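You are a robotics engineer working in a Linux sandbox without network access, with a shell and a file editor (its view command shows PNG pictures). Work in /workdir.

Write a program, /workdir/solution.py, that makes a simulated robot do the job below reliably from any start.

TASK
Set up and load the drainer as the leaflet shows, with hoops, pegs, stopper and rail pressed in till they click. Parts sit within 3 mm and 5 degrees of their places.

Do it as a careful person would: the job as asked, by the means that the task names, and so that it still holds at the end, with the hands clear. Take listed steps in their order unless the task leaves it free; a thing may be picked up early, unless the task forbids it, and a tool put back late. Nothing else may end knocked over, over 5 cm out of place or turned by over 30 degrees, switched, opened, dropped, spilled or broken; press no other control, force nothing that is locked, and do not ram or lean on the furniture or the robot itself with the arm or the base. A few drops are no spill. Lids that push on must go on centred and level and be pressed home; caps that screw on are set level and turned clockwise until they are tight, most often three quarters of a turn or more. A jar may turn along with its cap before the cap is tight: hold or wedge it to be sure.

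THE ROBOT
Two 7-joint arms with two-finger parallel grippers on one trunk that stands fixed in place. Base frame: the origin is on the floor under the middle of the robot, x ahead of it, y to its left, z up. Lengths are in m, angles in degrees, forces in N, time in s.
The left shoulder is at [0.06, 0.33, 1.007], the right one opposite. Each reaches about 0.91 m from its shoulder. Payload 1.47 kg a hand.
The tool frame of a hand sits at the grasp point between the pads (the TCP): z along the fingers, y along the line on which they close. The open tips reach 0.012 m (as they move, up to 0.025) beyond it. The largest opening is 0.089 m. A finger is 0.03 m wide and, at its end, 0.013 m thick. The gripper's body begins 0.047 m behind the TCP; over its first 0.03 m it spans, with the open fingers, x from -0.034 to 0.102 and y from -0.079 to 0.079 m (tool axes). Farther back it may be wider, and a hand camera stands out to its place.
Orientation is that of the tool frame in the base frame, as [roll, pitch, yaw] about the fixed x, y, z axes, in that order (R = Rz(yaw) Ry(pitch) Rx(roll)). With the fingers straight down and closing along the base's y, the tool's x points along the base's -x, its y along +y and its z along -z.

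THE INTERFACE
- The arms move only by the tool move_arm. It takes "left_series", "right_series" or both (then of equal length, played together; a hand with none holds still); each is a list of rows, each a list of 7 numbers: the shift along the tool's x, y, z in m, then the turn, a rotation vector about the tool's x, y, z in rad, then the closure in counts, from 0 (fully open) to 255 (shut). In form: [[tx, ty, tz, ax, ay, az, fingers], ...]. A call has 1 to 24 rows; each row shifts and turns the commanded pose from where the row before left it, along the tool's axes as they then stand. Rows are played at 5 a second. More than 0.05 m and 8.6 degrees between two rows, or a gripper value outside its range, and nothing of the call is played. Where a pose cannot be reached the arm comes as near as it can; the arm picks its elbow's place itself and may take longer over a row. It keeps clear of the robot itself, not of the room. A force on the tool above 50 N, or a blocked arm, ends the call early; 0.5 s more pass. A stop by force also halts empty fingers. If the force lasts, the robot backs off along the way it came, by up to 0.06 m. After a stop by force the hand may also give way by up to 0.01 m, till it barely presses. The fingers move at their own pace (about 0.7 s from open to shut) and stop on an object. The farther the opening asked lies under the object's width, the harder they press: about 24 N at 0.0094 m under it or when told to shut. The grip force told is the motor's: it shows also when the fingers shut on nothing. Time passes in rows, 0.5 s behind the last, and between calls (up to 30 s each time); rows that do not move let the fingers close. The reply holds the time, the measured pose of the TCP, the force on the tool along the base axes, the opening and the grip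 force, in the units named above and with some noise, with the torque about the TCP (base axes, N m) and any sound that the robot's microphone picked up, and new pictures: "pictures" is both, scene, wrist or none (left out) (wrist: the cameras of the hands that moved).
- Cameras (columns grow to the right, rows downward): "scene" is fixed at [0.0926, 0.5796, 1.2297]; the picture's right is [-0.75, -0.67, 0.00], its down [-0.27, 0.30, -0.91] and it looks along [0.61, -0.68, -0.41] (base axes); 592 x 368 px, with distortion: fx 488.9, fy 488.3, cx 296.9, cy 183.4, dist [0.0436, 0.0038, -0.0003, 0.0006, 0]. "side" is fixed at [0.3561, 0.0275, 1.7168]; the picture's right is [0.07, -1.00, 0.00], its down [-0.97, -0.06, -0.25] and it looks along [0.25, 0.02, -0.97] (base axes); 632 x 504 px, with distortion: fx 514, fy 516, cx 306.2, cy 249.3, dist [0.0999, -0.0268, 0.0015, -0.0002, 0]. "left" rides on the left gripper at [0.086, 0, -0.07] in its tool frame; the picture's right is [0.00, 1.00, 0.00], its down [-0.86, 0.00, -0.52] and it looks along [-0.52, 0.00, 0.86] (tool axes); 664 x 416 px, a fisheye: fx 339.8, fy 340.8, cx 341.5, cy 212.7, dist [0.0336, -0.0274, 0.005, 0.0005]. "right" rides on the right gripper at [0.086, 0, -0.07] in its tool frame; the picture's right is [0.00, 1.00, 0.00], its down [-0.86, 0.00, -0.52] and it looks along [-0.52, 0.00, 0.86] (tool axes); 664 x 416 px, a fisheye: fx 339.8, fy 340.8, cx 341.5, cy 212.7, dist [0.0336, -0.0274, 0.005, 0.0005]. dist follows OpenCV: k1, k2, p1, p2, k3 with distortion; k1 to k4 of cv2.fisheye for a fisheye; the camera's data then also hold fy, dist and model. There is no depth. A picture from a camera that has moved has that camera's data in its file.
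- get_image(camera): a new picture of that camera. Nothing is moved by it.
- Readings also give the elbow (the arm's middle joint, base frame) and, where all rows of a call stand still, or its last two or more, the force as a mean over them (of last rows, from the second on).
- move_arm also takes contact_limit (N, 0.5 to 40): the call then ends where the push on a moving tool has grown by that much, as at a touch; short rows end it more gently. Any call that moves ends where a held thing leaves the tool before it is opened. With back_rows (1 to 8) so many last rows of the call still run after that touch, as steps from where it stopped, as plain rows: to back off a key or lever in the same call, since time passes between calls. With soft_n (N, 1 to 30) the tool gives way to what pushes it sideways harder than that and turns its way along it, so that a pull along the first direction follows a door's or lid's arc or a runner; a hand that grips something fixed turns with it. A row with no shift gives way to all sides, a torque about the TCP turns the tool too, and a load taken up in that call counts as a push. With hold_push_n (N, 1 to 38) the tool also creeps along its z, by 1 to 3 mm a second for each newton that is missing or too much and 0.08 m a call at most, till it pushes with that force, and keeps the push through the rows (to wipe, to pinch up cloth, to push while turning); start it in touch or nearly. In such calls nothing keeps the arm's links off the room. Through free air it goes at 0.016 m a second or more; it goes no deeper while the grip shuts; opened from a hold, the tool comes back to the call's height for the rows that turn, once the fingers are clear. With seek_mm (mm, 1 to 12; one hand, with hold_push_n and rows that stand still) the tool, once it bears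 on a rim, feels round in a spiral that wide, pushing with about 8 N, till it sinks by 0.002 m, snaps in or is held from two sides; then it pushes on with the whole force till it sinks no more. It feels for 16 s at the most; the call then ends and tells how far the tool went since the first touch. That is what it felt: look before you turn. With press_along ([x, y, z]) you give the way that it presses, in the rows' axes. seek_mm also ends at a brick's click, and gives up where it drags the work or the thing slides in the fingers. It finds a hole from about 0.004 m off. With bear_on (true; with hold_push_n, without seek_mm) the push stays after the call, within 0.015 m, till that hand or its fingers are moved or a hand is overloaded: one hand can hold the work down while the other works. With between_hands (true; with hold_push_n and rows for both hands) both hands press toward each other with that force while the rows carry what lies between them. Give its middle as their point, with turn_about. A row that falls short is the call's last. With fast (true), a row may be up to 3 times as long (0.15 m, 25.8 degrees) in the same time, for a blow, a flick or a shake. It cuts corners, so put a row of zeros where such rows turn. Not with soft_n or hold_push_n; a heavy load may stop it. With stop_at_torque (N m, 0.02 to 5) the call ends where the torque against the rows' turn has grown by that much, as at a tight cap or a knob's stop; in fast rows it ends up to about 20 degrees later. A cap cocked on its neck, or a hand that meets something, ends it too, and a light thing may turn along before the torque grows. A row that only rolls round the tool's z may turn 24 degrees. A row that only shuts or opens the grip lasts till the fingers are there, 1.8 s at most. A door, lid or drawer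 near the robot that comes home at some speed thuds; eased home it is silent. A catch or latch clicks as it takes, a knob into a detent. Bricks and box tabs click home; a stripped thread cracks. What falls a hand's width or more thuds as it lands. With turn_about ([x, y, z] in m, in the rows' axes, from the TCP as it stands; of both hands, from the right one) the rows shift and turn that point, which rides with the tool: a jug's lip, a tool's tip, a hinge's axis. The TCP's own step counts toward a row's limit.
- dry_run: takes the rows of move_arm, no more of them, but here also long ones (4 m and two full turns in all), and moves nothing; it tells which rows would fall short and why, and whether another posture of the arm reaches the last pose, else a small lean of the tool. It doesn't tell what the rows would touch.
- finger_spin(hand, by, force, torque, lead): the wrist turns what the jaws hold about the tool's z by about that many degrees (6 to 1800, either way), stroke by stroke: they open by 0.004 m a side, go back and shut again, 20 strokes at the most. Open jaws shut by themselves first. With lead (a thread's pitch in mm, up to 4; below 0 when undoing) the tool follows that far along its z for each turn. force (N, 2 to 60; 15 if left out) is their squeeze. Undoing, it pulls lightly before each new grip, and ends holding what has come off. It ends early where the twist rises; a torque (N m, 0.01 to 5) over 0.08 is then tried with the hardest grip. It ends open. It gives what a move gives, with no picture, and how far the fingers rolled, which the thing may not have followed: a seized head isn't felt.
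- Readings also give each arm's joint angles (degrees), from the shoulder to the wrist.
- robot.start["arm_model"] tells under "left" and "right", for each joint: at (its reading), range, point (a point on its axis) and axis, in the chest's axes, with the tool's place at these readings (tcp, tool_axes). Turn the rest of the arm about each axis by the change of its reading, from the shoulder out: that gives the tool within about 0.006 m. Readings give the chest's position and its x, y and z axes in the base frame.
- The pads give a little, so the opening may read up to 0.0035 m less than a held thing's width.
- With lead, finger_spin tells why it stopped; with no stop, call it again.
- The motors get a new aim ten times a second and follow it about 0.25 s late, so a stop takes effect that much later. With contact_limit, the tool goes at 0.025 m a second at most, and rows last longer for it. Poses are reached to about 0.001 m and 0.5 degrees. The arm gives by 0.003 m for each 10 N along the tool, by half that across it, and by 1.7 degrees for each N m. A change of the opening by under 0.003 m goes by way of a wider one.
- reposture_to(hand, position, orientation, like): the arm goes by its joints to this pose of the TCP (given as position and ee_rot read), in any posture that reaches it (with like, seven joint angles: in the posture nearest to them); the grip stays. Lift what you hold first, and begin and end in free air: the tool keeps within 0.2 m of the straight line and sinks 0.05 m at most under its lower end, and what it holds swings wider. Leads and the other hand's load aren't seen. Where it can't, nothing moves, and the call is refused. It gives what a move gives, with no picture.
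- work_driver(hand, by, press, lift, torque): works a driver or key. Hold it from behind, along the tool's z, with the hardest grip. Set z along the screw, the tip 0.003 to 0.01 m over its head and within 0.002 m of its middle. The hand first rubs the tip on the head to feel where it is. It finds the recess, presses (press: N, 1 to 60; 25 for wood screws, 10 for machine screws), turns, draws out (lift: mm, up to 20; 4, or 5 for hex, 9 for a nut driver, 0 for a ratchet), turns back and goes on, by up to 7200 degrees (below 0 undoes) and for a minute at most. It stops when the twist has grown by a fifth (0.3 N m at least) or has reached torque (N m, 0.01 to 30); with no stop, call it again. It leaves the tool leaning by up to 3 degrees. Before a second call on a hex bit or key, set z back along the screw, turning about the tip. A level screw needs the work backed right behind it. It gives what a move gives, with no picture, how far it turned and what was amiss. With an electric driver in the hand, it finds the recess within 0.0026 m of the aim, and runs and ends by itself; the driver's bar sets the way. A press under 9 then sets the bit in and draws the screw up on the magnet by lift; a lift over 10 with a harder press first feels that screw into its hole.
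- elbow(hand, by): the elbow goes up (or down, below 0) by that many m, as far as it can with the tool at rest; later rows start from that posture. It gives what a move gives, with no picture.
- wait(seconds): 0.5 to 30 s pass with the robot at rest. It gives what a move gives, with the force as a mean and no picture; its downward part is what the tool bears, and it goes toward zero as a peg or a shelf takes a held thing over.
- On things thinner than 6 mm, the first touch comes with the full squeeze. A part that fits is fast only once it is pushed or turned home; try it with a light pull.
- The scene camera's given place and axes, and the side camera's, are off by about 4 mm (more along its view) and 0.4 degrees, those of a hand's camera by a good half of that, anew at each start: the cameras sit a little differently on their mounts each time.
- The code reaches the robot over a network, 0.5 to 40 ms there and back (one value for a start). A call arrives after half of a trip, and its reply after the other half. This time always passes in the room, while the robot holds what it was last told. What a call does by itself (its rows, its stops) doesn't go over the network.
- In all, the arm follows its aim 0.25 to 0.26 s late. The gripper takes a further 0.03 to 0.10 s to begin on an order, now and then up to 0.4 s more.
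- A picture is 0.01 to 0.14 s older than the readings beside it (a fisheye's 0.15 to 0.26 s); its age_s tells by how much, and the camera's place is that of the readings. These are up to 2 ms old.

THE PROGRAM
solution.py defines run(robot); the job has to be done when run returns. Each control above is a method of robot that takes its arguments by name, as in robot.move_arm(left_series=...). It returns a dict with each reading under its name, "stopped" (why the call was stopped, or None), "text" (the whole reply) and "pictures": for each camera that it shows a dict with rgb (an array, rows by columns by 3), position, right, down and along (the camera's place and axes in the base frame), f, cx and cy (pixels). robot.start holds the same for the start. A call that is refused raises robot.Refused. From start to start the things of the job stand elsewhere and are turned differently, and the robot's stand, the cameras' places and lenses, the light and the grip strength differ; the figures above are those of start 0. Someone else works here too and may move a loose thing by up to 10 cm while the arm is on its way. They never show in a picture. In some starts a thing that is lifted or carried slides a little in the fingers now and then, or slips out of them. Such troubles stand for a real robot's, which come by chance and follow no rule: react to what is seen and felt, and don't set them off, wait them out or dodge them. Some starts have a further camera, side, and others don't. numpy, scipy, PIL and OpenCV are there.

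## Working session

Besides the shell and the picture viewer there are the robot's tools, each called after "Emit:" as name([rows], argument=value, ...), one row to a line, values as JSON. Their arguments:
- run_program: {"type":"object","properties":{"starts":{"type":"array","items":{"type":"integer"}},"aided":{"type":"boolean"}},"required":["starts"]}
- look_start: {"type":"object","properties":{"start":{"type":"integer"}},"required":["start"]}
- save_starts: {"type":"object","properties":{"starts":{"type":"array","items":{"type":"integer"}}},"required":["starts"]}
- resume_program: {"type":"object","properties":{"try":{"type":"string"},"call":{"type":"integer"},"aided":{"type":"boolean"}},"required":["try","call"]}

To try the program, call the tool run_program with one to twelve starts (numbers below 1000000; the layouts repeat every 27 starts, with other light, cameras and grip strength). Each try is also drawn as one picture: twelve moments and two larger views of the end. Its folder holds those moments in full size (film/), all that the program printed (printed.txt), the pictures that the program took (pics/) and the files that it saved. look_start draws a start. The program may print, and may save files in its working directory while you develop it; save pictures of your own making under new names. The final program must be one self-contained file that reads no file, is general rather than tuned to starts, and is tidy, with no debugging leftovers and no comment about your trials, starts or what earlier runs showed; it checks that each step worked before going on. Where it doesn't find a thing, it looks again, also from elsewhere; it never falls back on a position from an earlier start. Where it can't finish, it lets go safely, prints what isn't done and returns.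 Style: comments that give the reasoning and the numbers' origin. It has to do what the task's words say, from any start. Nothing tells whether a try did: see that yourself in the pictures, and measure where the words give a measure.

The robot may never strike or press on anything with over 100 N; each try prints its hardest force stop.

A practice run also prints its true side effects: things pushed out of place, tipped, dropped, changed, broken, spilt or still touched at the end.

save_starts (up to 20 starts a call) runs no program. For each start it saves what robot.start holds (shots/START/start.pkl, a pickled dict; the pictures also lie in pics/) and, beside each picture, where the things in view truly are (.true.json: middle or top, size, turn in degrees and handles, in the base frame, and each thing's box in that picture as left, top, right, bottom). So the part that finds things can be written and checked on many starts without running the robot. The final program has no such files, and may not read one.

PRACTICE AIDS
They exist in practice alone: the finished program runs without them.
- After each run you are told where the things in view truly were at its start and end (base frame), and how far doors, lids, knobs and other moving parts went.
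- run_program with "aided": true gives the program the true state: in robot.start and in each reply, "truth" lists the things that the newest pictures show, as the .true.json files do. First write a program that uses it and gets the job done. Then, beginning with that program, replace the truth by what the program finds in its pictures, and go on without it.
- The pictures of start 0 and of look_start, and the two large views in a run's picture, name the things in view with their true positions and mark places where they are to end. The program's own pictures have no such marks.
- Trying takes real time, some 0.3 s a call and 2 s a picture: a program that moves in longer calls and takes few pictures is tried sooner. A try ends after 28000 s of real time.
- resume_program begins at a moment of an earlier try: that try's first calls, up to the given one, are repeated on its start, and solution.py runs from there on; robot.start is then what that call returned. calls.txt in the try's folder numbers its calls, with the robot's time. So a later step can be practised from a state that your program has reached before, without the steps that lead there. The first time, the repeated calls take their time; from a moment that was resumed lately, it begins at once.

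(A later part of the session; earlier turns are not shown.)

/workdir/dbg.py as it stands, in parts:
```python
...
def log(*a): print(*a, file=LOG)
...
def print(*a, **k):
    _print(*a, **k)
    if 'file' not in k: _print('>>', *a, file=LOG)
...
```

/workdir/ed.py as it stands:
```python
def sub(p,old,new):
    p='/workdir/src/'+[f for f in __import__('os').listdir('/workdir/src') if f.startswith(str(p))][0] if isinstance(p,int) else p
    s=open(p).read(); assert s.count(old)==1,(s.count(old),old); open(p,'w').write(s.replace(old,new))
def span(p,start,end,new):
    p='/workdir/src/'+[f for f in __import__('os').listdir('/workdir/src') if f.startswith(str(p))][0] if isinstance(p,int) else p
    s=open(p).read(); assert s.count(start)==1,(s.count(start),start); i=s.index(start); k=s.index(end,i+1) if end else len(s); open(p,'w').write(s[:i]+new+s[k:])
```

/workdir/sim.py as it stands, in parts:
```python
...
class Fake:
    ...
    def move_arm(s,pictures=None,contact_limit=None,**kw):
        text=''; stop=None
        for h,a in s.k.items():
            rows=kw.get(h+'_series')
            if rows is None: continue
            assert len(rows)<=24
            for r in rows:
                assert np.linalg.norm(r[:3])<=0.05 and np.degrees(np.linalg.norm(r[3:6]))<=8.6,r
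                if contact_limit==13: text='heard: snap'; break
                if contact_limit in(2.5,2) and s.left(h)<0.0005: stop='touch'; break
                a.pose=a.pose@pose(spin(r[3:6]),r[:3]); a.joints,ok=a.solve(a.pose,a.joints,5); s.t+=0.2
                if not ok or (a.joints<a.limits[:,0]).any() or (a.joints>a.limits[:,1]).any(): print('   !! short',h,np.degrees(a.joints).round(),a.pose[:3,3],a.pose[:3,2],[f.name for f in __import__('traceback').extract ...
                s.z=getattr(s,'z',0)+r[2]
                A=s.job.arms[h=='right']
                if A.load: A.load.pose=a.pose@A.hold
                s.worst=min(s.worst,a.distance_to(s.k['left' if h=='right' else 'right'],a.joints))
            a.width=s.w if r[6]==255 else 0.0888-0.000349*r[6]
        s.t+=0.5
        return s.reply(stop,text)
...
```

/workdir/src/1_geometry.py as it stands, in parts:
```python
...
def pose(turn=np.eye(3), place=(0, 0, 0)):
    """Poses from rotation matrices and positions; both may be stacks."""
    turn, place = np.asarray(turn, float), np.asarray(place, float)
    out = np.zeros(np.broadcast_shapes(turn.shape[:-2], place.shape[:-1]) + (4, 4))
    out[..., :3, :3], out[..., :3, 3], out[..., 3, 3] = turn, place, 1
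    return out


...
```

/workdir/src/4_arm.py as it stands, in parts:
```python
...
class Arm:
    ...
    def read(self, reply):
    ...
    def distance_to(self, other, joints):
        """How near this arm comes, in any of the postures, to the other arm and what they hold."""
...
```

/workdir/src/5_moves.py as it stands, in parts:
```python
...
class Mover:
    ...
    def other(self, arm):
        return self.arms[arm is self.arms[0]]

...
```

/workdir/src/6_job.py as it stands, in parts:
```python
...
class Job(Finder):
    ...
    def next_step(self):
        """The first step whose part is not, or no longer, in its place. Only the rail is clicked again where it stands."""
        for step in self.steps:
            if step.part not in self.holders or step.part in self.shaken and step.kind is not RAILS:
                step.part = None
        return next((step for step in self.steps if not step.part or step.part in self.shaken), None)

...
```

```bash
cd /workdir; export OMP_NUM_THREADS=1 OPENBLAS_NUM_THREADS=1; python3 - <<'EOF'
from ed import *
sub('/workdir/sim.py',"""                s.worst=min(s.worst,a.distance_to(s.k['left' if h=='right' else 'right'],a.joints))
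""","""                d=a.distance_to(s.k['left' if h=='right' else 'right'],a.joints)
                if d<-0.035 and d<s.worst: print('   !! near',h,round(d,3),a.pose[:3,3],s.k['left' if h=='right' else 'right'].pose[:3,3],[f.name for f in __import__('traceback').extract_stack()][3:-2],s.job.next_step().kind.name)
                s.worst=min(s.worst,d)
""")
EOF
timeout 300 python3 sim.py 0 | cut -c1-250; cat sa0.txt sa1.txt | sort -n | awk '$1>18' | cut -c1-200; grep -n "" runs/046_start69/log.txt | sed 's/array//g; s/  */ /g' | sed -n '457,640p' | grep -v " n1 c3.0" | cut -c1-170
```

```text
   !! near left -0.046 [ 0.47 -0.15  0.92] [ 0.71 -0.12  0.91] ['set_down', 'show', 'watch', 'face', 'get_to', 'withdraw', 'play', '<genexpr>'] rail
   !! near left -0.083 [ 0.47 -0.15  0.96] [ 0.71 -0.12  0.91] ['set_down', 'show', 'watch', 'face', 'get_to', 'withdraw', 'play', '<genexpr>'] rail
   !! near left -0.117 [ 0.47 -0.15  1.  ] [ 0.71 -0.12  0.91] ['set_down', 'show', 'watch', 'face', 'get_to', 'withdraw', 'play', '<genexpr>'] rail
   !! near left -0.117 [ 0.47 -0.15  1.  ] [ 0.71 -0.12  0.91] ['set_down', 'show', 'watch', 'face', 'get_to', 'withdraw', 'play', '<genexpr>'] rail
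0 done 13 t 560 rep 8 cpu 56 arms -0.117 hooL0.1 hooL0.7 hooL0.9 pegL0.2 pegL0.1 stoR0.7 raiR0.0 cupR1.2 divR2.3 sauL0.2 sauL0.2 glaR1.7 glaR0.5
19 done 13 t 560 rep 10 cpu 65 arms 0.021 hooL0.1 hooL0.7 hooL0.9 pegL0.2 pegL0.1 stoR0.7 raiR0.0 cupR2.5 divR2.8 sauL0.2 sauL0.2 glaR1.7 glaR0.5
20 done 13 t 566 rep 7 cpu 68 arms -0.021 hooL0.1 hooL0.7 hooL0.9 pegL0.2 pegL0.1 stoR0.6 raiR0.0 cupR0.4 divR5.3 sauL0.2 sauL0.2 glaR1.7 glaR0.5
21 done 13 t 536 rep 5 cpu 66 arms 0.002 hooL0.1 hooL0.7 hooL0.9 pegL0.2 pegL0.1 stoR0.6 raiR0.0 cupR0.6 divR4.8 sauL0.2 sauL0.2 glaR1.7 glaR0.5
22 done 13 t 570 rep 8 cpu 64 arms 0.005 hooL0.1 hooL0.7 hooL0.9 pegL0.2 pegL0.1 stoR1.0 raiR0.0 cupR0.8 divL2.3 sauL0.2 sauL0.2 glaR1.7 glaR0.5
23 done 13 t 567 rep 9 cpu 55 arms 0.012 hooL0.1 hooR1.0 hooR0.8 pegR0.3 pegR0.1 stoR3.8 raiR0.0 cupR1.0 divR2.4 sauR0.2 sauR0.3 glaR0.2 glaR0.4
24 done 13 t 558 rep 8 cpu 62 arms 0.003 hooL0.1 hooL0.7 hooL0.9 pegL0.2 pegL0.1 stoR0.6 raiR0.0 cupR0.5 divR5.0 sauL0.2 sauL0.2 glaR1.7 glaR0.5
25 done 13 t 621 rep 12 cpu 116 arms -0.021 hooL0.1 hooL0.7 hooL0.9 pegL0.2 pegL0.1 stoR0.5 raiR0.0 cupR2.7 divR2.4 sauL0.2 sauL0.2 glaR1.7 glaR0.5
26 done 13 t 554 rep 6 cpu 62 arms -0.004 hooL0.1 hooL0.7 hooL0.9 pegL0.2 pegL0.1 stoR0.7 raiR0.0 cupR0.4 divR2.6 sauL0.2 sauL0.2 glaR1.7 glaR0.5
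457:== step 8 divider call 321 t560
458: fetch divider right cost 6.6 w37+12 z[ 0.01 0.01 -1. ] x[-0.85 -0.53 -0.01]
459: #322 t566 r n15 p[ 419. -419.8 1054.2] e[-1. 0.2 4.3] a[ 0.1 -0.1 -0.1] F[0 0 0] w49.2 
460: #323 t570 r reposture_to n0 p[ 535.7 -269.1 1050.1] F[0 0 0] w49.2 
461: #324 t572 r n10 p[ 605.3 -260.7 847. ] e[ 1. -0.6 -1.3] a[-0. -0.1 0.2] F[0 1 1] w49.2 
462: #325 t573 r n1 p[ 605.2 -260.7 847.1] e[ 0.9 -0.6 -1.2] a[-0. -0.1 0.2] F[0 0 0] w49.2 
463: fit divider match 0.87 tint 0.68 n[18] moved [-0.8 0.7 -0.3] 0.7deg err[-1. -0.2 1.3] tilt 87.0/87 cpu 0.1
464: #326 t576 r n10 c3.0 p[ 604.9 -258.4 803.9] e[0.9 0.7 0.9] a[ 0.1 -0.2 0.1] F[0 0 0] w49.2 
465: #327 t578 r n5 c3.0 p[ 603.6 -258.9 781.7] e[-0.3 0.1 -0.3] a[ 0.2 -0.2 0.1] F[0 0 0] w49.2 
469: #331 t581 r n2 p[ 603.9 -259.1 779.7] e[ 0. -0.2 1.8] a[ 0.3 -0.1 -0. ] F[0 0 1] w37.1 
470: #332 t582 r n3 p[ 602.9 -259.5 789.8] e[-1. -0.6 -0.1] a[ 0.4 0. -0. ] F[0 0 0] w37.1 
471: #333 t586 l n18 p[ 490.8 334.4 1022.7] F[-1 1 2] w20.8 stopped in row 14 (right hand): the held thing left the tool; the commanded pose is now the measured one 
472:>> divider: the left arm did not get where it was sent
473:== step 8 divider call 333 t586
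474: #334 t591 r n24 p[ 646. -155.7 970.8] e[-1. -1.5 1. ] a[0.4 0. 0.2] F[0 0 0] w0.1 
475:>> divider: the divider has left the right hand
476: #335 t592 r n2 p[ 647.3 -156.8 1022.8] e[ 0.4 -2.6 3.1] a[0.5 0.1 0.2] F[1 0 1] w0.1 
477: #336 t594 l n2 p[ 491.7 331.9 1020.7] e[ 0.9 -2.5 -2. ] a[-0.1 0.4 -0.1] F[1 0 0] w88.7 
478: #337 t595 r n2 p[ 647.5 -156.9 1022.8] e[ 0.6 -2.7 3.1] a[0.5 0.1 0.2] F[0 1 0] w88.9 
479: #338 t598 r n8 p[ 609.7 -197.9 903.7] e[-0.7 2.1 0.5] a[0.1 0.1 0. ] F[0 0 0] w88.4 
480: #339 t599 r n1 p[ 609.8 -197.9 903.9] e[-0.6 2.1 0.7] a[0.1 0.1 0. ] F[ 0 -1 0] w88.6 
481: #340 t603 r n10 p[ 633.9 -179.1 916.9] e[-1. -0.2 0.5] a[ 0.2 -0.1 -0.2] F[0 0 0] w88.6 
482: #341 t604 r n1 p[ 633.8 -179.2 917. ] e[-1.1 -0.3 0.6] a[ 0.2 -0.1 -0.2] F[0 2 0] w88.6 
483: #342 t608 r n13 p[ 602.4 -121. 902.7] e[-1. -1.7 0.1] a[ 0.5 -0.1 0. ] F[-1 0 1] w88.6 
484: #343 t608 r n1 p[ 602.3 -121.1 902.5] e[-1.1 -1.8 -0.1] a[ 0.5 -0.1 0. ] F[0 0 0] w88.6 
485: admit divider [0.79 0.79 0. 0. 0. ] [ 601.3 -262.6 757. ] err[-0.7 -0.6 1. ] tilt 86.7/87
486:== step 8 divider call 343 t608
487: fetch divider right cost 7.6 w37+12 z[-0.01 0.02 -1. ] x[-0.88 -0.47 0.01]
488: #344 t617 r n24 p[ 604.2 -262.3 848.8] e[-1.7 -1. -0.8] a[0.4 0.1 0. ] F[1 0 0] w49.5 
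489: #345 t618 r n2 p[ 604.2 -262.6 848.9] e[-1.7 -1.3 -0.7] a[0.4 0.1 0.1] F[0 0 0] w49.5 
490: #346 t619 r n1 p[ 604.3 -262.6 848.9] e[-1.6 -1.3 -0.7] a[0.4 0.1 0.1] F[0 0 0] w49.5 
491: fit divider match 0.90 tint 0.73 n[18] moved [-0.2 0.7 -0. ] 0.2deg err[-0.9 0.1 1. ] tilt 86.5/87 cpu 0.1
492: #347 t621 r n10 c3.0 p[ 603.9 -261.9 802.8] e[-2. -1.5 -1.8] a[0.5 0. 0.1] F[-1 0 0] w49.5 
493: #348 t623 r n5 c3.0 p[ 605.7 -260.2 783.1] e[ 0.2 -0.1 -0.5] a[ 0.6 -0.1 0.1] F[-1 0 0] w49.5 
496: #351 t626 r n2 p[ 605.2 -259.6 778.3] e[-0.2 0.4 0.7] a[0.1 0.2 0.1] F[0 0 0] w37.2 
497: #352 t627 r n3 p[ 604.4 -260.7 788.5] e[-1. -0.6 -1.1] a[0.1 0.2 0.1] F[1 0 0] w37.2 
498: #353 t632 r n24 p[ 638.6 -170. 969.7] F[ 0 -1 -1] w0.0 stopped in row 22 (right hand): the held thing left the tool; the commanded pose is now the measured one heard
499:>> divider: the divider has left the right hand
500: #354 t633 r n2 p[ 638.1 -172. 1020. ] e[-0.4 -2. 0.3] a[-0. -0. -0.1] F[0 0 0] w0.0 
501: #355 t634 r n2 p[ 638.3 -172.1 1019.2] e[-0.2 -2.1 -0.5] a[0. 0. 0.] F[0 0 0] w88.8 
502: #356 t638 r n8 p[ 602. -212.3 903. ] e[ 2.5 3. -0.3] a[ 0.1 -0.1 0. ] F[0 0 0] w88.8 
503: #357 t638 r n1 p[ 602.2 -212.2 903.2] e[ 2.7 3.1 -0.1] a[ 0.1 -0.1 0. ] F[1 1 1] w88.8 
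504: #358 t642 r n10 p[ 624.3 -195.6 916.7] e[ 0.3 -1.4 0.3] a[-0. 0. -0.1] F[0 0 0] w88.8 
505: #359 t643 r n1 p[ 624.2 -195.7 916.8] e[ 0.2 -1.5 0.4] a[-0. 0. -0.1] F[0 0 0] w88.8 
506: #360 t647 r n12 p[ 604.2 -129.2 904.9] e[ 1. 0. -0.6] a[ 0.1 0.1 -0.2] F[ 0 0 -1] w88.8 
507: #361 t648 r n1 p[ 604.2 -129.2 905.1] e[ 1. 0. -0.4] a[ 0.1 0.1 -0.3] F[0 0 0] w88.8 
508: admit divider [0.79 0. 0. 0. 0. ] [ 726.3 -144.8 762.6] err[0.3 0.2 0.6] tilt 93.9/93
509:== step 8 divider call 361 t648
510: plan divider 8.6 cpu 4
511: fetch divider right cost 8.6 w37+12 z[ 0.07 0.04 -1. ] x[ 0.81 -0.58 0.04]
512: #362 t682 r n16 p[ 733.3 -154.8 856.2] e[ 0.1 -1.1 1.8] a[-0.1 0. -0. ] F[0 0 0] w48.6 
513: #363 t684 r n1 p[ 732.8 -155.8 855. ] e[-0.4 -2.1 0.6] a[-0.1 0. -0.1] F[0 0 0] w48.6 
514: fit divider match 0.87 tint 0.71 n[18] moved [ 0.2 -0.9 -0.1] 0.4deg err[ 0.5 -0.6 0.5] tilt 93.6/93 cpu 0.1
515: #364 t686 r n10 c3.0 p[ 733.2 -155.9 809.3] e[ 0.2 -1.4 -0.2] a[ 0.1 0.3 -0.4] F[0 0 0] w48.6 
516: #365 t688 r n5 c3.0 p[ 735. -155.9 788.8] e[ 0.4 -2.1 0.3] a[ 0.1 0.3 -0.4] F[0 0 1] w48.6 
519: #368 t690 r n2 p[ 735.4 -153.4 783.4] e[0.2 0.2 0.9] a[-0.1 -0.2 0.2] F[0 0 1] w37.3 
520: #369 t692 r n3 p[ 736.1 -153.5 794.8] e[0.9 0. 0.2] a[-0.1 -0.2 0.2] F[ 0 0 -1] w37.3 
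521: #370 t695 r n11 p[ 665. -220.8 804.2] e[ 0.6 -0.7 0.4] a[-0.1 0.2 0.2] F[ 0 -1 0] w37.3 
522: #371 t699 l n15 p[592.2 -52.2 908.7] e[-3.6 -3.5 0.8] a[-0.1 0.3 -0.2] F[1 0 0] w88.7 
523: watch [-0.03 0.26 0.17] cpu 0.6
524: #372 t700 l n1 p[592.2 -52. 908.9] e[0. 0.2 0.2] a[0. 0. 0.] F[0 1 0] w88.7 
525: fit divider match 0.89 tint 0.81 n[8, 15] moved [-0.6 -0.1 0.3] 0.5deg err[ 0.2 -1.1 0.6] tilt 87.2/87 cpu 0.3
526: #373 t701 r n3 c3.0 p[ 665.9 -218.9 791.7] e[0.6 0.7 0.2] a[ 0. -0.3 -0.2] F[0 0 0] w37.3 
528: #375 t703 r n2 c3.0 p[ 665.1 -220.1 783.8] e[-0.2 -0.6 -0.7] a[ 0. -0.3 -0.2] F[ 0 -1 0] w37.3 
529: #376 t704 r n11 c2.5 p[ 665.3 -219.2 778.9] F[-1 0 0] w37.3 TOUCH5 
530: #377 t706 r n2 p[ 665.3 -219.2 778.9] e[0. 0. 0.] a[-0. -0. 0.5] F[ 0 -1 1] w44.1 
531: #378 t707 r n5 p[ 661.9 -217.8 849.8] e[-0. -0.8 1.2] a[ 0.1 -0. 0. ] F[-1 0 0] w44.1 
532:== step 8 divider call 378 t707
533: fetch divider right cost 2.8 w27+12 z[-0.1 0.06 -0.99] x[ 0.86 -0.49 -0.12]
534: #379 t712 l n18 p[ 421.2 422.3 1049.6] e[ 1.2 2.3 -0.5] a[0.1 0. 0. ] F[-1 0 1] w88.7 
535: #380 t714 r n7 p[ 705.6 -245.7 852.8] e[-0.6 -2. 2.6] a[0. 0.1 0.2] F[ 0 -1 -1] w39.3 
536: #381 t714 r n1 p[ 705.5 -245.5 852.8] e[-0.7 -1.8 2.6] a[0. 0.1 0.2] F[-1 0 0] w39.3 
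537: fit divider match 0.89 tint 0.86 n[17] moved [0.3 0. 0.1] 0.5deg err[-0.2 -1.2 1.1] tilt 86.7/87 cpu 0.1
538: #382 t717 r n9 c3.0 p[ 705.8 -244.5 805.2] e[-0.4 -0.3 -0.2] a[-0. 0.1 0.2] F[-1 0 1] w39.3 
539: #383 t718 r n5 c3.0 p[ 703.1 -242.4 785.2] e[-1. 0.5 0.7] a[-0. 0.1 0.2] F[0 0 0] w39.3 
541: #385 t720 r n2 p[ 703.7 -242.5 780.4] e[ 0. 0. -0.1] a[-0.1 0. 0.2] F[0 0 0] w28.1 
542: #386 t722 r n3 p[ 703.4 -242.3 791.5] e[-0.2 0.3 -1. ] a[-0. 0.1 0.2] F[-1 0 -1] w28.1 
543: #387 t727 r n24 p[ 661.3 -114.5 1009.5] e[ 0.6 -0.4 -2. ] a[0.2 0.2 0.1] F[0 0 0] w28.1 
544: #388 t730 r n10 p[697.4 -42.4 996.5] e[ 1.1 -1.6 0.5] a[0.1 0.2 0.2] F[0 0 0] w28.1 
545: #389 t734 l n15 p[731.1 132.2 994.5] e[-2.2 -3.2 3.6] a[ 0.1 -0. -0.1] F[0 0 0] w88.7 
546: watch [0.07 0.27 0.07] cpu 0.5
547: #390 t735 l n1 p[730.8 132.8 994.1] e[-0.3 0.6 -0.4] a[ 0. -0.1 0.1] F[ 0 -1 1] w88.7 
548: #391 t738 l n9 p[640.9 133. 954.6] e[ 1.9 2. -4.9] a[ 0.2 -0. 0.2] F[ 1 -1 -1] w88.7 
549: watch [-0.08 0.29 0.01] cpu 0.6
550: #392 t738 l n1 p[641.2 133. 954.7] e[0.3 0. 0.1] a[-0.1 -0.1 -0.1] F[0 0 1] w88.7 
551: fit divider match 0.85 tint 0.34 n[13, 13, 11] moved [ 0.7 0.1 -0.5] 0.4deg err[ 0.1 -0.6 0. ] tilt 1.2/1 cpu 0.3
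552: fit base match 0.81 tint 0.36 n[113, 71, 8] moved [-0.3 0.8 -0.1] 0.0deg err[0.2 0.3 0.9] tilt 0.0/0 cpu 0.2
553: fit rail match 0.63 tint 0.24 n[20, 21] moved [-0.1 0.1 -0.2] 0.2deg err[ 0.6 -0.1 0.7] tilt 0.2/0 cpu 0.7
554: locate rail True 0.0 mm 0.0 deg
555: fit cup match 0.76 tint 0.70 n[36, 35, 13] moved [-0.9 0.1 -1.1] 0.2deg err[-0.3 -0.7 -0.2] tilt 1.7/2 cpu 0.2
556: locate cup True 1.7 mm 1.7 deg
563: aim divider True [ 0.1 -0.6 85. ]
564: #399 t746 r n1 c2 p[693.9 -40.1 971.7] F[0 0 0] w28.1 TOUCH1 heard: pop
565: suspects [('rail', ([717., -71., 821.]))]
566: sink divider [-0.8 -0.6 75.5]
567: #400 t747 r n1 p[694.3 -40.6 996.2] e[ 0.5 -0.5 0. ] a[-0. 0.1 -0. ] F[ 1 0 -1] w28.1 
568: #401 t747 r n1 p[697.8 -42.6 996.8] e[ 0.2 -0.1 0.6] a[-0.2 0.3 0. ] F[ 1 0 -1] w28.1 
569:>> divider: the divider has unclicked a part
570:== step 6 rail call 401 t747
571: #402 t753 r n24 p[ 576. -61.1 1027.7] e[-0.1 -0.6 2. ] a[-0. 0.3 -0.3] F[ 1 0 -1] w28.1 
572: #403 t755 r n8 p[576.8 -61.9 809.4] e[ 0.7 -1.4 3.7] a[ 0.1 0.2 -0.3] F[0 1 0] w28.1 
573: #404 t764 l n13 p[ 420.4 423.7 1048.8] e[ 0.4 3.7 -1.2] a[-0.1 -0. 0. ] F[ 0 -1 -1] w88.7 
574: #405 t768 l reposture_to n0 p[ 420.1 419.4 1050.1] F[0 0 0] w88.7 
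575: #406 t772 l n18 p[410.5 -84.4 874.9] e[-3.1 0.1 -2.1] a[ 0.2 -0.1 0.2] F[0 0 0] w88.7 
576: watch [-0.28 0.04 0.1 ] cpu 6.1
577: #407 t773 l n1 p[410.7 -84.2 875.3] e[-2.9 0.3 -1.7] a[ 0.2 -0.1 0.2] F[0 0 1] w88.7 
578: fit divider match 0.83 tint 0.60 n[13, 10] moved [ 0.2 -0.3 -0.4] 0.6deg err[ 0.6 -0.1 -0.2] tilt 87.1/87 cpu 0.2
579: #408 t775 r n3 c3.0 p[575.3 -59.9 794.6] e[-1. 0.3 0.3] a[ 0.2 -0.1 0.2] F[0 0 0] w28.1 
586: #415 t780 r n2 c3.0 p[577.2 -60.1 787.3] e[0.9 0.1 0. ] a[-0. 0. 0.3] F[ 0 -1 0] w28.1 
587: #416 t782 r n11 c2.5 p[578. -59.8 780.6] F[0 0 2] w28.1 TOUCH7 
588: #417 t784 r n2 p[578. -59.8 780.6] e[0. 0. 0.] a[0. 0. 0.] F[ 0 -1 0] w35.0 
589: #418 t785 r n5 p[576.8 -56.7 851.2] e[-1.5 0.2 0.8] a[ 0. -0.1 0. ] F[0 0 1] w35.0 
590:== step 6 rail call 418 t785
591: #419 t789 r n15 p[ 414.1 -419.1 1052.2] e[-5.9 0.9 2.2] a[ 0.1 -0.1 0. ] F[0 0 1] w35.0 
592: #420 t792 r reposture_to n0 p[ 501.1 -140.5 1049.9] F[ 0 -1 0] w35.0 
593: #421 t794 r n9 p[662.9 -71.9 966.3] e[ 1.2 -0.5 2.5] a[-0.1 -0.1 -0.1] F[0 0 0] w35.0 
594: #422 t796 r n2 p[662.8 -72. 965.9] e[ 1.1 -0.6 2.1] a[-0.1 -0.1 -0.1] F[-2 -1 0] w50.1 
595: #423 t796 r n1 p[662.8 -72. 965.9] e[ 1.1 -0.6 2.1] a[-0.1 -0.1 -0.1] F[ 0 -1 -1] w50.1 
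596: fit base match 0.85 tint 0.79 n[110] moved [ 0.2 -0.5 -0. ] 0.1deg err[ 0.5 -0.7 0.9] tilt 0.0/0 cpu 0.2
597: #424 t800 r n15 c3.0 p[662.2 -71.9 893.6] e[ 0.4 -0.5 -0.2] a[-0.2 -0.1 -0.1] F[0 1 0] w50.1 
599: #426 t802 r n2 p[661.5 -71.1 894. ] e[-0.2 0.3 0.2] a[ 0.1 0.3 -0.1] F[ 0 -1 1] w5.3 
600: #427 t804 r n12 c13 p[661.9 -71.2 893. ] F[-2 -3 0] w4.5 TOUCH5 heard: snap
601: press True
602: #428 t805 r n2 p[661.9 -71.2 892.9] e[ 0. 0. -0.1] a[0. 0. 0.] F[1 0 0] w10.8 
603: #429 t806 r n5 p[661. -70.5 961.7] e[-0.9 0.7 -1.2] a[0. 0. 0.] F[1 0 0] w10.8 
604:== review
605: #430 t808 r n2 p[661. -70.4 962.3] e[-0.9 0.8 -0.6] a[-0. -0.1 0. ] F[-1 0 1] w88.6 
606: #431 t812 r n12 p[673.7 66. 917.1] e[-1.9 -1.1 0.1] a[-0.1 0.2 0. ] F[-1 0 0] w88.6 
607: #432 t813 r n1 p[673.7 65.9 917. ] e[-1.9 -1.2 0. ] a[-0.1 0.2 0. ] F[-1 0 0] w88.6 
608: #433 t821 l n24 p[ 414.3 327.1 1015.9] e[-3.9 0.5 -1.8] a[0.2 0.1 0.1] F[1 1 0] w88.7 
609: #434 t822 l n7 p[ 415.6 418. 1050. ] e[-4.4 -2. -0.1] a[ 0.1 -0.1 0.1] F[0 0 0] w88.7 
610: #435 t826 r n17 p[577.5 46. 846.7] e[-1.1 -0.7 -0. ] a[ 0. -0. 0.1] F[-1 0 0] w88.6 
611: #436 t827 r n1 p[577.5 46. 846.6] e[-1.1 -0.7 -0.1] a[ 0. -0. 0.1] F[0 0 0] w88.6 
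612: #437 t832 l reposture_to n0 p[ 495.2 126.2 1050.3] F[ 0 -1 0] w88.7 
613: #438 t838 r n24 p[ 421.4 -421.4 1047.3] e[ 1.4 -1.4 -2.7] a[-0. 0.1 0.2] F[-1 0 0] w88.6 
614: #439 t838 r n1 p[ 421.8 -421.3 1046.8] e[ 1.8 -1.3 -3.2] a[-0. 0.1 0.3] F[0 1 1] w88.6 
615: #440 t842 l n11 p[697.4 28.8 922.3] e[-2.1 0.4 -0. ] a[-0.1 0.1 -0.1] F[0 1 0] w88.7 
616: #441 t842 l n1 p[697.6 28.9 922.6] e[-1.9 0.5 0.3] a[-0.1 0.1 -0.1] F[-1 1 0] w88.7 
617: fit base match 0.78 tint 0.72 n[148, 101, 121] moved [0.2 0.1 0.3] 0.1deg err[ 0.5 -0.2 1.2] tilt 0.0/0 cpu 0.9
618: fit rail match 0.71 tint 0.00 n[16, 21, 7] moved [ 0.1 0.2 -0.6] 0.2deg err[-0.2 -0.1 0.5] tilt 0.2/0 cpu 0.8
619: locate rail True 0.0 mm 0.0 deg
620: fit cup match 0.80 tint 0.67 n[27, 23, 41] moved [-0.6 0.5 -0.5] 1.0deg err[ 0. -0.4 0.6] tilt 2.5/2 cpu 0.2
621: locate cup True 1.0 mm 2.5 deg
622:== step 8 divider call 441 t842
623: fetch divider left cost 2.5 w27+12 z[ 0. -0.67 -0.74] x[ 0.01 -0.74 0.67]
624: #442 t849 l n16 p[578.4 -45.2 844.5] e[ 0.4 0.2 -1.3] a[-0.1 -0. -0. ] F[ 1 -1 0] w39.3 
625: #443 t850 l n1 p[578.1 -45.3 844.2] e[ 0.1 0.1 -1.6] a[ 0. -0. 0.1] F[1 0 0] w39.3 
626: fit divider match 0.93 tint 0.80 n[17] moved [-0.1 0.6 0.1] 0.2deg err[0.4 0.5 0. ] tilt 87.0/87 cpu 0.1
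627: #444 t853 l n9 c3.0 p[578.1 -44.2 802. ] e[-0.2 0.6 1. ] a[-0. 0. 0.3] F[1 1 1] w39.3 
628: #445 t854 l n5 c3.0 p[578.5 -58.6 785.1] e[ 0.2 0.2 -0.3] a[-0. 0. 0.3] F[0 0 0] w39.3 
630: #447 t856 l n2 p[578.4 -61.5 781.9] e[ 0.2 -0. -0.4] a[-0. -0. -0.2] F[-1 -1 0] w28.1 
631: #448 t857 l n3 p[578.4 -60.7 793.8] e[ 0.2 0.8 -0.5] a[-0. -0. -0.2] F[ 0 -1 -1] w28.1 
632: #449 t863 l n24 p[ 661.1 -43.7 1014.2] e[0.8 0.5 0.4] a[ 0. -0.2 -0.3] F[ 0 -1 0] w28.1 
633: #450 t865 l n8 p[692.8 -38.3 995.4] e[-0.1 -0.6 0.5] a[-0.1 -0.1 -0.2] F[0 0 0] w28.1 
634: #451 t869 r reposture_to n0 p[ 531.1 -236.9 1049.6] F[0 1 0] w88.6 
635: #452 t871 r n8 p[ 635.3 -213.1 960. ] e[-1.9 2.3 1.2] a[ 0. -0. 0.1] F[-1 0 0] w88.6 
636: watch [-0.08 -0.28 0.02] cpu 0.9
637: #453 t872 r n1 p[ 635.1 -213.3 960.1] e[-2.1 2.1 1.3] a[ 0. -0. 0.] F[0 0 0] w88.6 
638: #454 t876 r n12 p[ 751.5 -168.1 949.7] e[-1.3 1.1 1.5] a[ 0. -0.1 -0.2] F[ 1 -1 0] w88.6 
639: watch [ 0.12 -0.21 0.01] cpu 0.7
640: #455 t876 l n1 p[692.5 -38.3 995.2] e[-0.4 -0.6 0.3] a[-0.1 -0.1 -0.2] F[0 0 1] w28.1 
```

```bash
cd /workdir; cat > t68.py <<'EOF'
import glob,re,sys
for d in sorted(glob.glob('runs/%s*_start*'%(sys.argv[1] if len(sys.argv)>1 else '0[34]'))):
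    try: L=open(d+'/log.txt').read().splitlines()
    except: continue
    seq=[]; kinds=set(); other=[]
    for l in L:
        if l.startswith('== step'): k=l.split()[3]; seq.append(' '+k[:3]+':')
        if l.startswith('  #') and 'heard' in l:
            h=l.split('heard',1)[1]; seq.append(''.join(s[0].upper() for s in re.findall('snap|pop',h)))
            if re.sub('snap|pop|[:,; ]','',h): other.append(h[1:40].strip())
    s=''.join(seq); print(d[5:],s.count('S')-s.count('P'),re.sub(r' \w\w\w:(?= |$)','',s)[:170],other[:3])
EOF
python3 t68.py | awk '$1>"036"' | cut -c1-260
```

```text
036_start12 5  hoo:S hoo:S hoo:S peg:S peg:S sto:S rai:S div:P rai:S div:P rai:S sau:P hoo:P hoo:S hoo:S sau:P hoo:P []
036_start19 7  hoo:S hoo:S hoo:S peg:S peg:S sto:S rai:S div:P rai:S []
036_start22 6  hoo:S hoo:S hoo:S peg:S peg:S sto:S rai:S div:P rai:S div:P []
036_start9 7  hoo:S hoo:S hoo:S peg:S peg:S sto:S rai:S div:P rai:S div:P rai:S cup:P rai:S []
037_start12 0  hoo:S hoo:SP hoo:PS hoo:S hoo:SP hoo:P hoo:S hoo:SPPP []
037_start2 0  hoo:S hoo:SP hoo:S hoo:SPPP []
037_start22 0  rai:S div:PSPSPSP []
037_start5 0  hoo:S hoo:S hoo:SPPP []
037_start9 0  rai:S div:P rai:S div:P []
038_start12 3  hoo:S hoo:S hoo:SPSPS []
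038_start18 1  rai:S div:P rai:S []
038_start2 3  hoo:S hoo:S hoo:S []
038_start9 1  rai:S cup:P rai:S []
039_start54 7  hoo:S hoo:S hoo:S peg:S peg:S sto:S rai:S []
039_start56 7  hoo:S hoo:SPS hoo:S peg:S peg:S sto:S rai:S cup:P rai:S []
039_start64 7  hoo:S hoo:S hoo:S peg:S peg:S sto:S rai:S []
040_start0 7  hoo:S hoo:S hoo:S peg:S peg:S sto:S rai:S []
040_start1 7  hoo:S hoo:S hoo:S peg:S peg:S sto:S rai:S div:P rai:S []
040_start3 7  hoo:S hoo:S hoo:S peg:S peg:S sto:S rai:S []
040_start7 7  hoo:SPS hoo:S hoo:S peg:S peg:S sto:S rai:S div:P rai:S []
041_start58 7  hoo:S hoo:S hoo:S peg:S peg:S sto:S rai:S rai:PS div:P rai:S cup:P rai:S div:P rai:S []
041_start60 7  hoo:S hoo:S hoo:S peg:S peg:S sto:S rai:S []
041_start62 4  hoo:S hoo:S hoo:S peg:SP peg:PS peg:S []
041_start67 7  hoo:S hoo:S hoo:S peg:S peg:S sto:S rai:S div:P rai:S []
041_start69 7  hoo:S hoo:S hoo:S peg:S peg:S sto:S rai:S cup:P rai:S div:P rai:S div:P rai:S []
041_start77 5  hoo:S hoo:S hoo:S peg:S peg:S []
042_start0 0  []
043_start0 0  []
044_start0 1  rai:S []
044_start2 1  rai:S []
044_start3 1  rai:S cup:P rai:S cup:P rai:S []
044_start7 1  rai:S []
045_start0 0  []
046_start62 6  hoo:S hoo:S hoo:S peg:SP peg:PS peg:S sto:S rai:S []
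046_start69 6  hoo:S hoo:S hoo:S peg:SP peg:PS peg:S sto:S rai:S div:P rai:S div:P rai:S ['thud']
046_start77 7  hoo:S hoo:S hoo:S peg:S peg:S sto:S rai:S []
047_start62 0  []
048_start62 2  peg:S peg:PS peg:PS hoo:S peg:PS hoo:PS peg:PS hoo:PS peg:PS hoo:PS []
048_start69 1  peg:S peg:PS peg:PS hoo:S peg:PPS peg:PS peg:PS []
049_start0 0  []
```

```bash
cd /workdir; ls; wc -l src/*; cat mk.py; cat ed.py
```

```text
ba.py
camlib.py
dbg.py
dev.py
e1.py
e2.py
e3.py
e4.py
e5.py
e6.py
e7.py
e8.py
e9.py
ed.py
kin.py
lg.sh
lib0.py
meas.py
mk.py
mont.py
mounts.pkl
o1.txt
o2.txt
p1.py
p2.py
p3.py
p4.py
p5.py
p6.py
p7.py
pics
post.txt
rep.py
runs
sa0.txt
sa1.txt
shots
sim.py
simall.sh
simall.txt
simall_old.txt
solution.py
src
src_bak_ctx
src_bak_ctx2
src_bak_ctx3
src_bak_ctx4
src_bak_ctx5
src_bak_ctx6
src_bak_ctx7
start0
t1.py
t10.py
t11.py
t12.py
t13.py
t14.py
t15.py
t16.py
t17.py
t18.py
t19.py
t2.py
t20.py
t21.py
t22.py
t23.py
t24.py
t25.py
t26.py
t27.py
t28.py
t29.py
t3.py
t30.py
t31.py
t32.py
t33.py
t34.py
t35.py
t36.py
t37.py
t38.py
t39.py
t4.py
t40.py
t41.py
t42.py
t43.py
t44.py
t45.py
t46.py
t47.py
t48.py
t49.py
t5.py
t50.pkl
t50.py
t51.py
t52.py
t53.py
t54.py
t55.py
t56.py
t57.py
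t58.py
t59.py
t6.py
t60.py
t61.py
t62.py
t63.py
t64.py
t65.py
t66.py
t67.py
t68.py
t7.py
t8.py
t9.py
v
x1.py
x10.py
x11.py
x12.py
x13.py
x2.py
x3.py
x4.py
x5.py
x6.py
x7.py
x8.py
x9.py
   254 src/1_geometry.py
   235 src/2_models.py
   294 src/3_vision.py
   231 src/4_arm.py
   351 src/5_moves.py
   746 src/6_job.py
  2111 total
import sys,glob,os
src=''.join(open(f).read() for f in sorted(glob.glob('/workdir/src/[0-9]_*.py')))
if len(sys.argv)>1 and sys.argv[1]=='final': pass
else:
    src+=open('/workdir/dbg.py').read()
    src+='\nONLY=[%s]'%os.environ.get('ONLY','')
    import pickle
    per={tuple(pickle.load(open('/workdir/shots/%s/start.pkl'%p.split(':')[0],'rb'))['left_position']):eval('[%s]'%p.split(':')[1]) for p in os.environ.get('PER','').split()}
    src+='\nPER=%r'%per
    src+='\nLIMIT=%s'%os.environ.get('LIMIT','1500')
    src+='\nRESUME=%r\n'%((('/workdir/runs/'+sys.argv[1],int(sys.argv[2])) if len(sys.argv)>2 else None),)
    if os.environ.get('EXP'): src+=open('/workdir/'+os.environ['EXP']).read()
compile(src,'s','exec'); open('/workdir/solution.py','w').write(src)
def sub(p,old,new):
    p='/workdir/src/'+[f for f in __import__('os').listdir('/workdir/src') if f.startswith(str(p))][0] if isinstance(p,int) else p
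    s=open(p).read(); assert s.count(old)==1,(s.count(old),old); open(p,'w').write(s.replace(old,new))
def span(p,start,end,new):
    p='/workdir/src/'+[f for f in __import__('os').listdir('/workdir/src') if f.startswith(str(p))][0] if isinstance(p,int) else p
    s=open(p).read(); assert s.count(start)==1,(s.count(start),start); i=s.index(start); k=s.index(end,i+1) if end else len(s); open(p,'w').write(s[:i]+new+s[k:])
```

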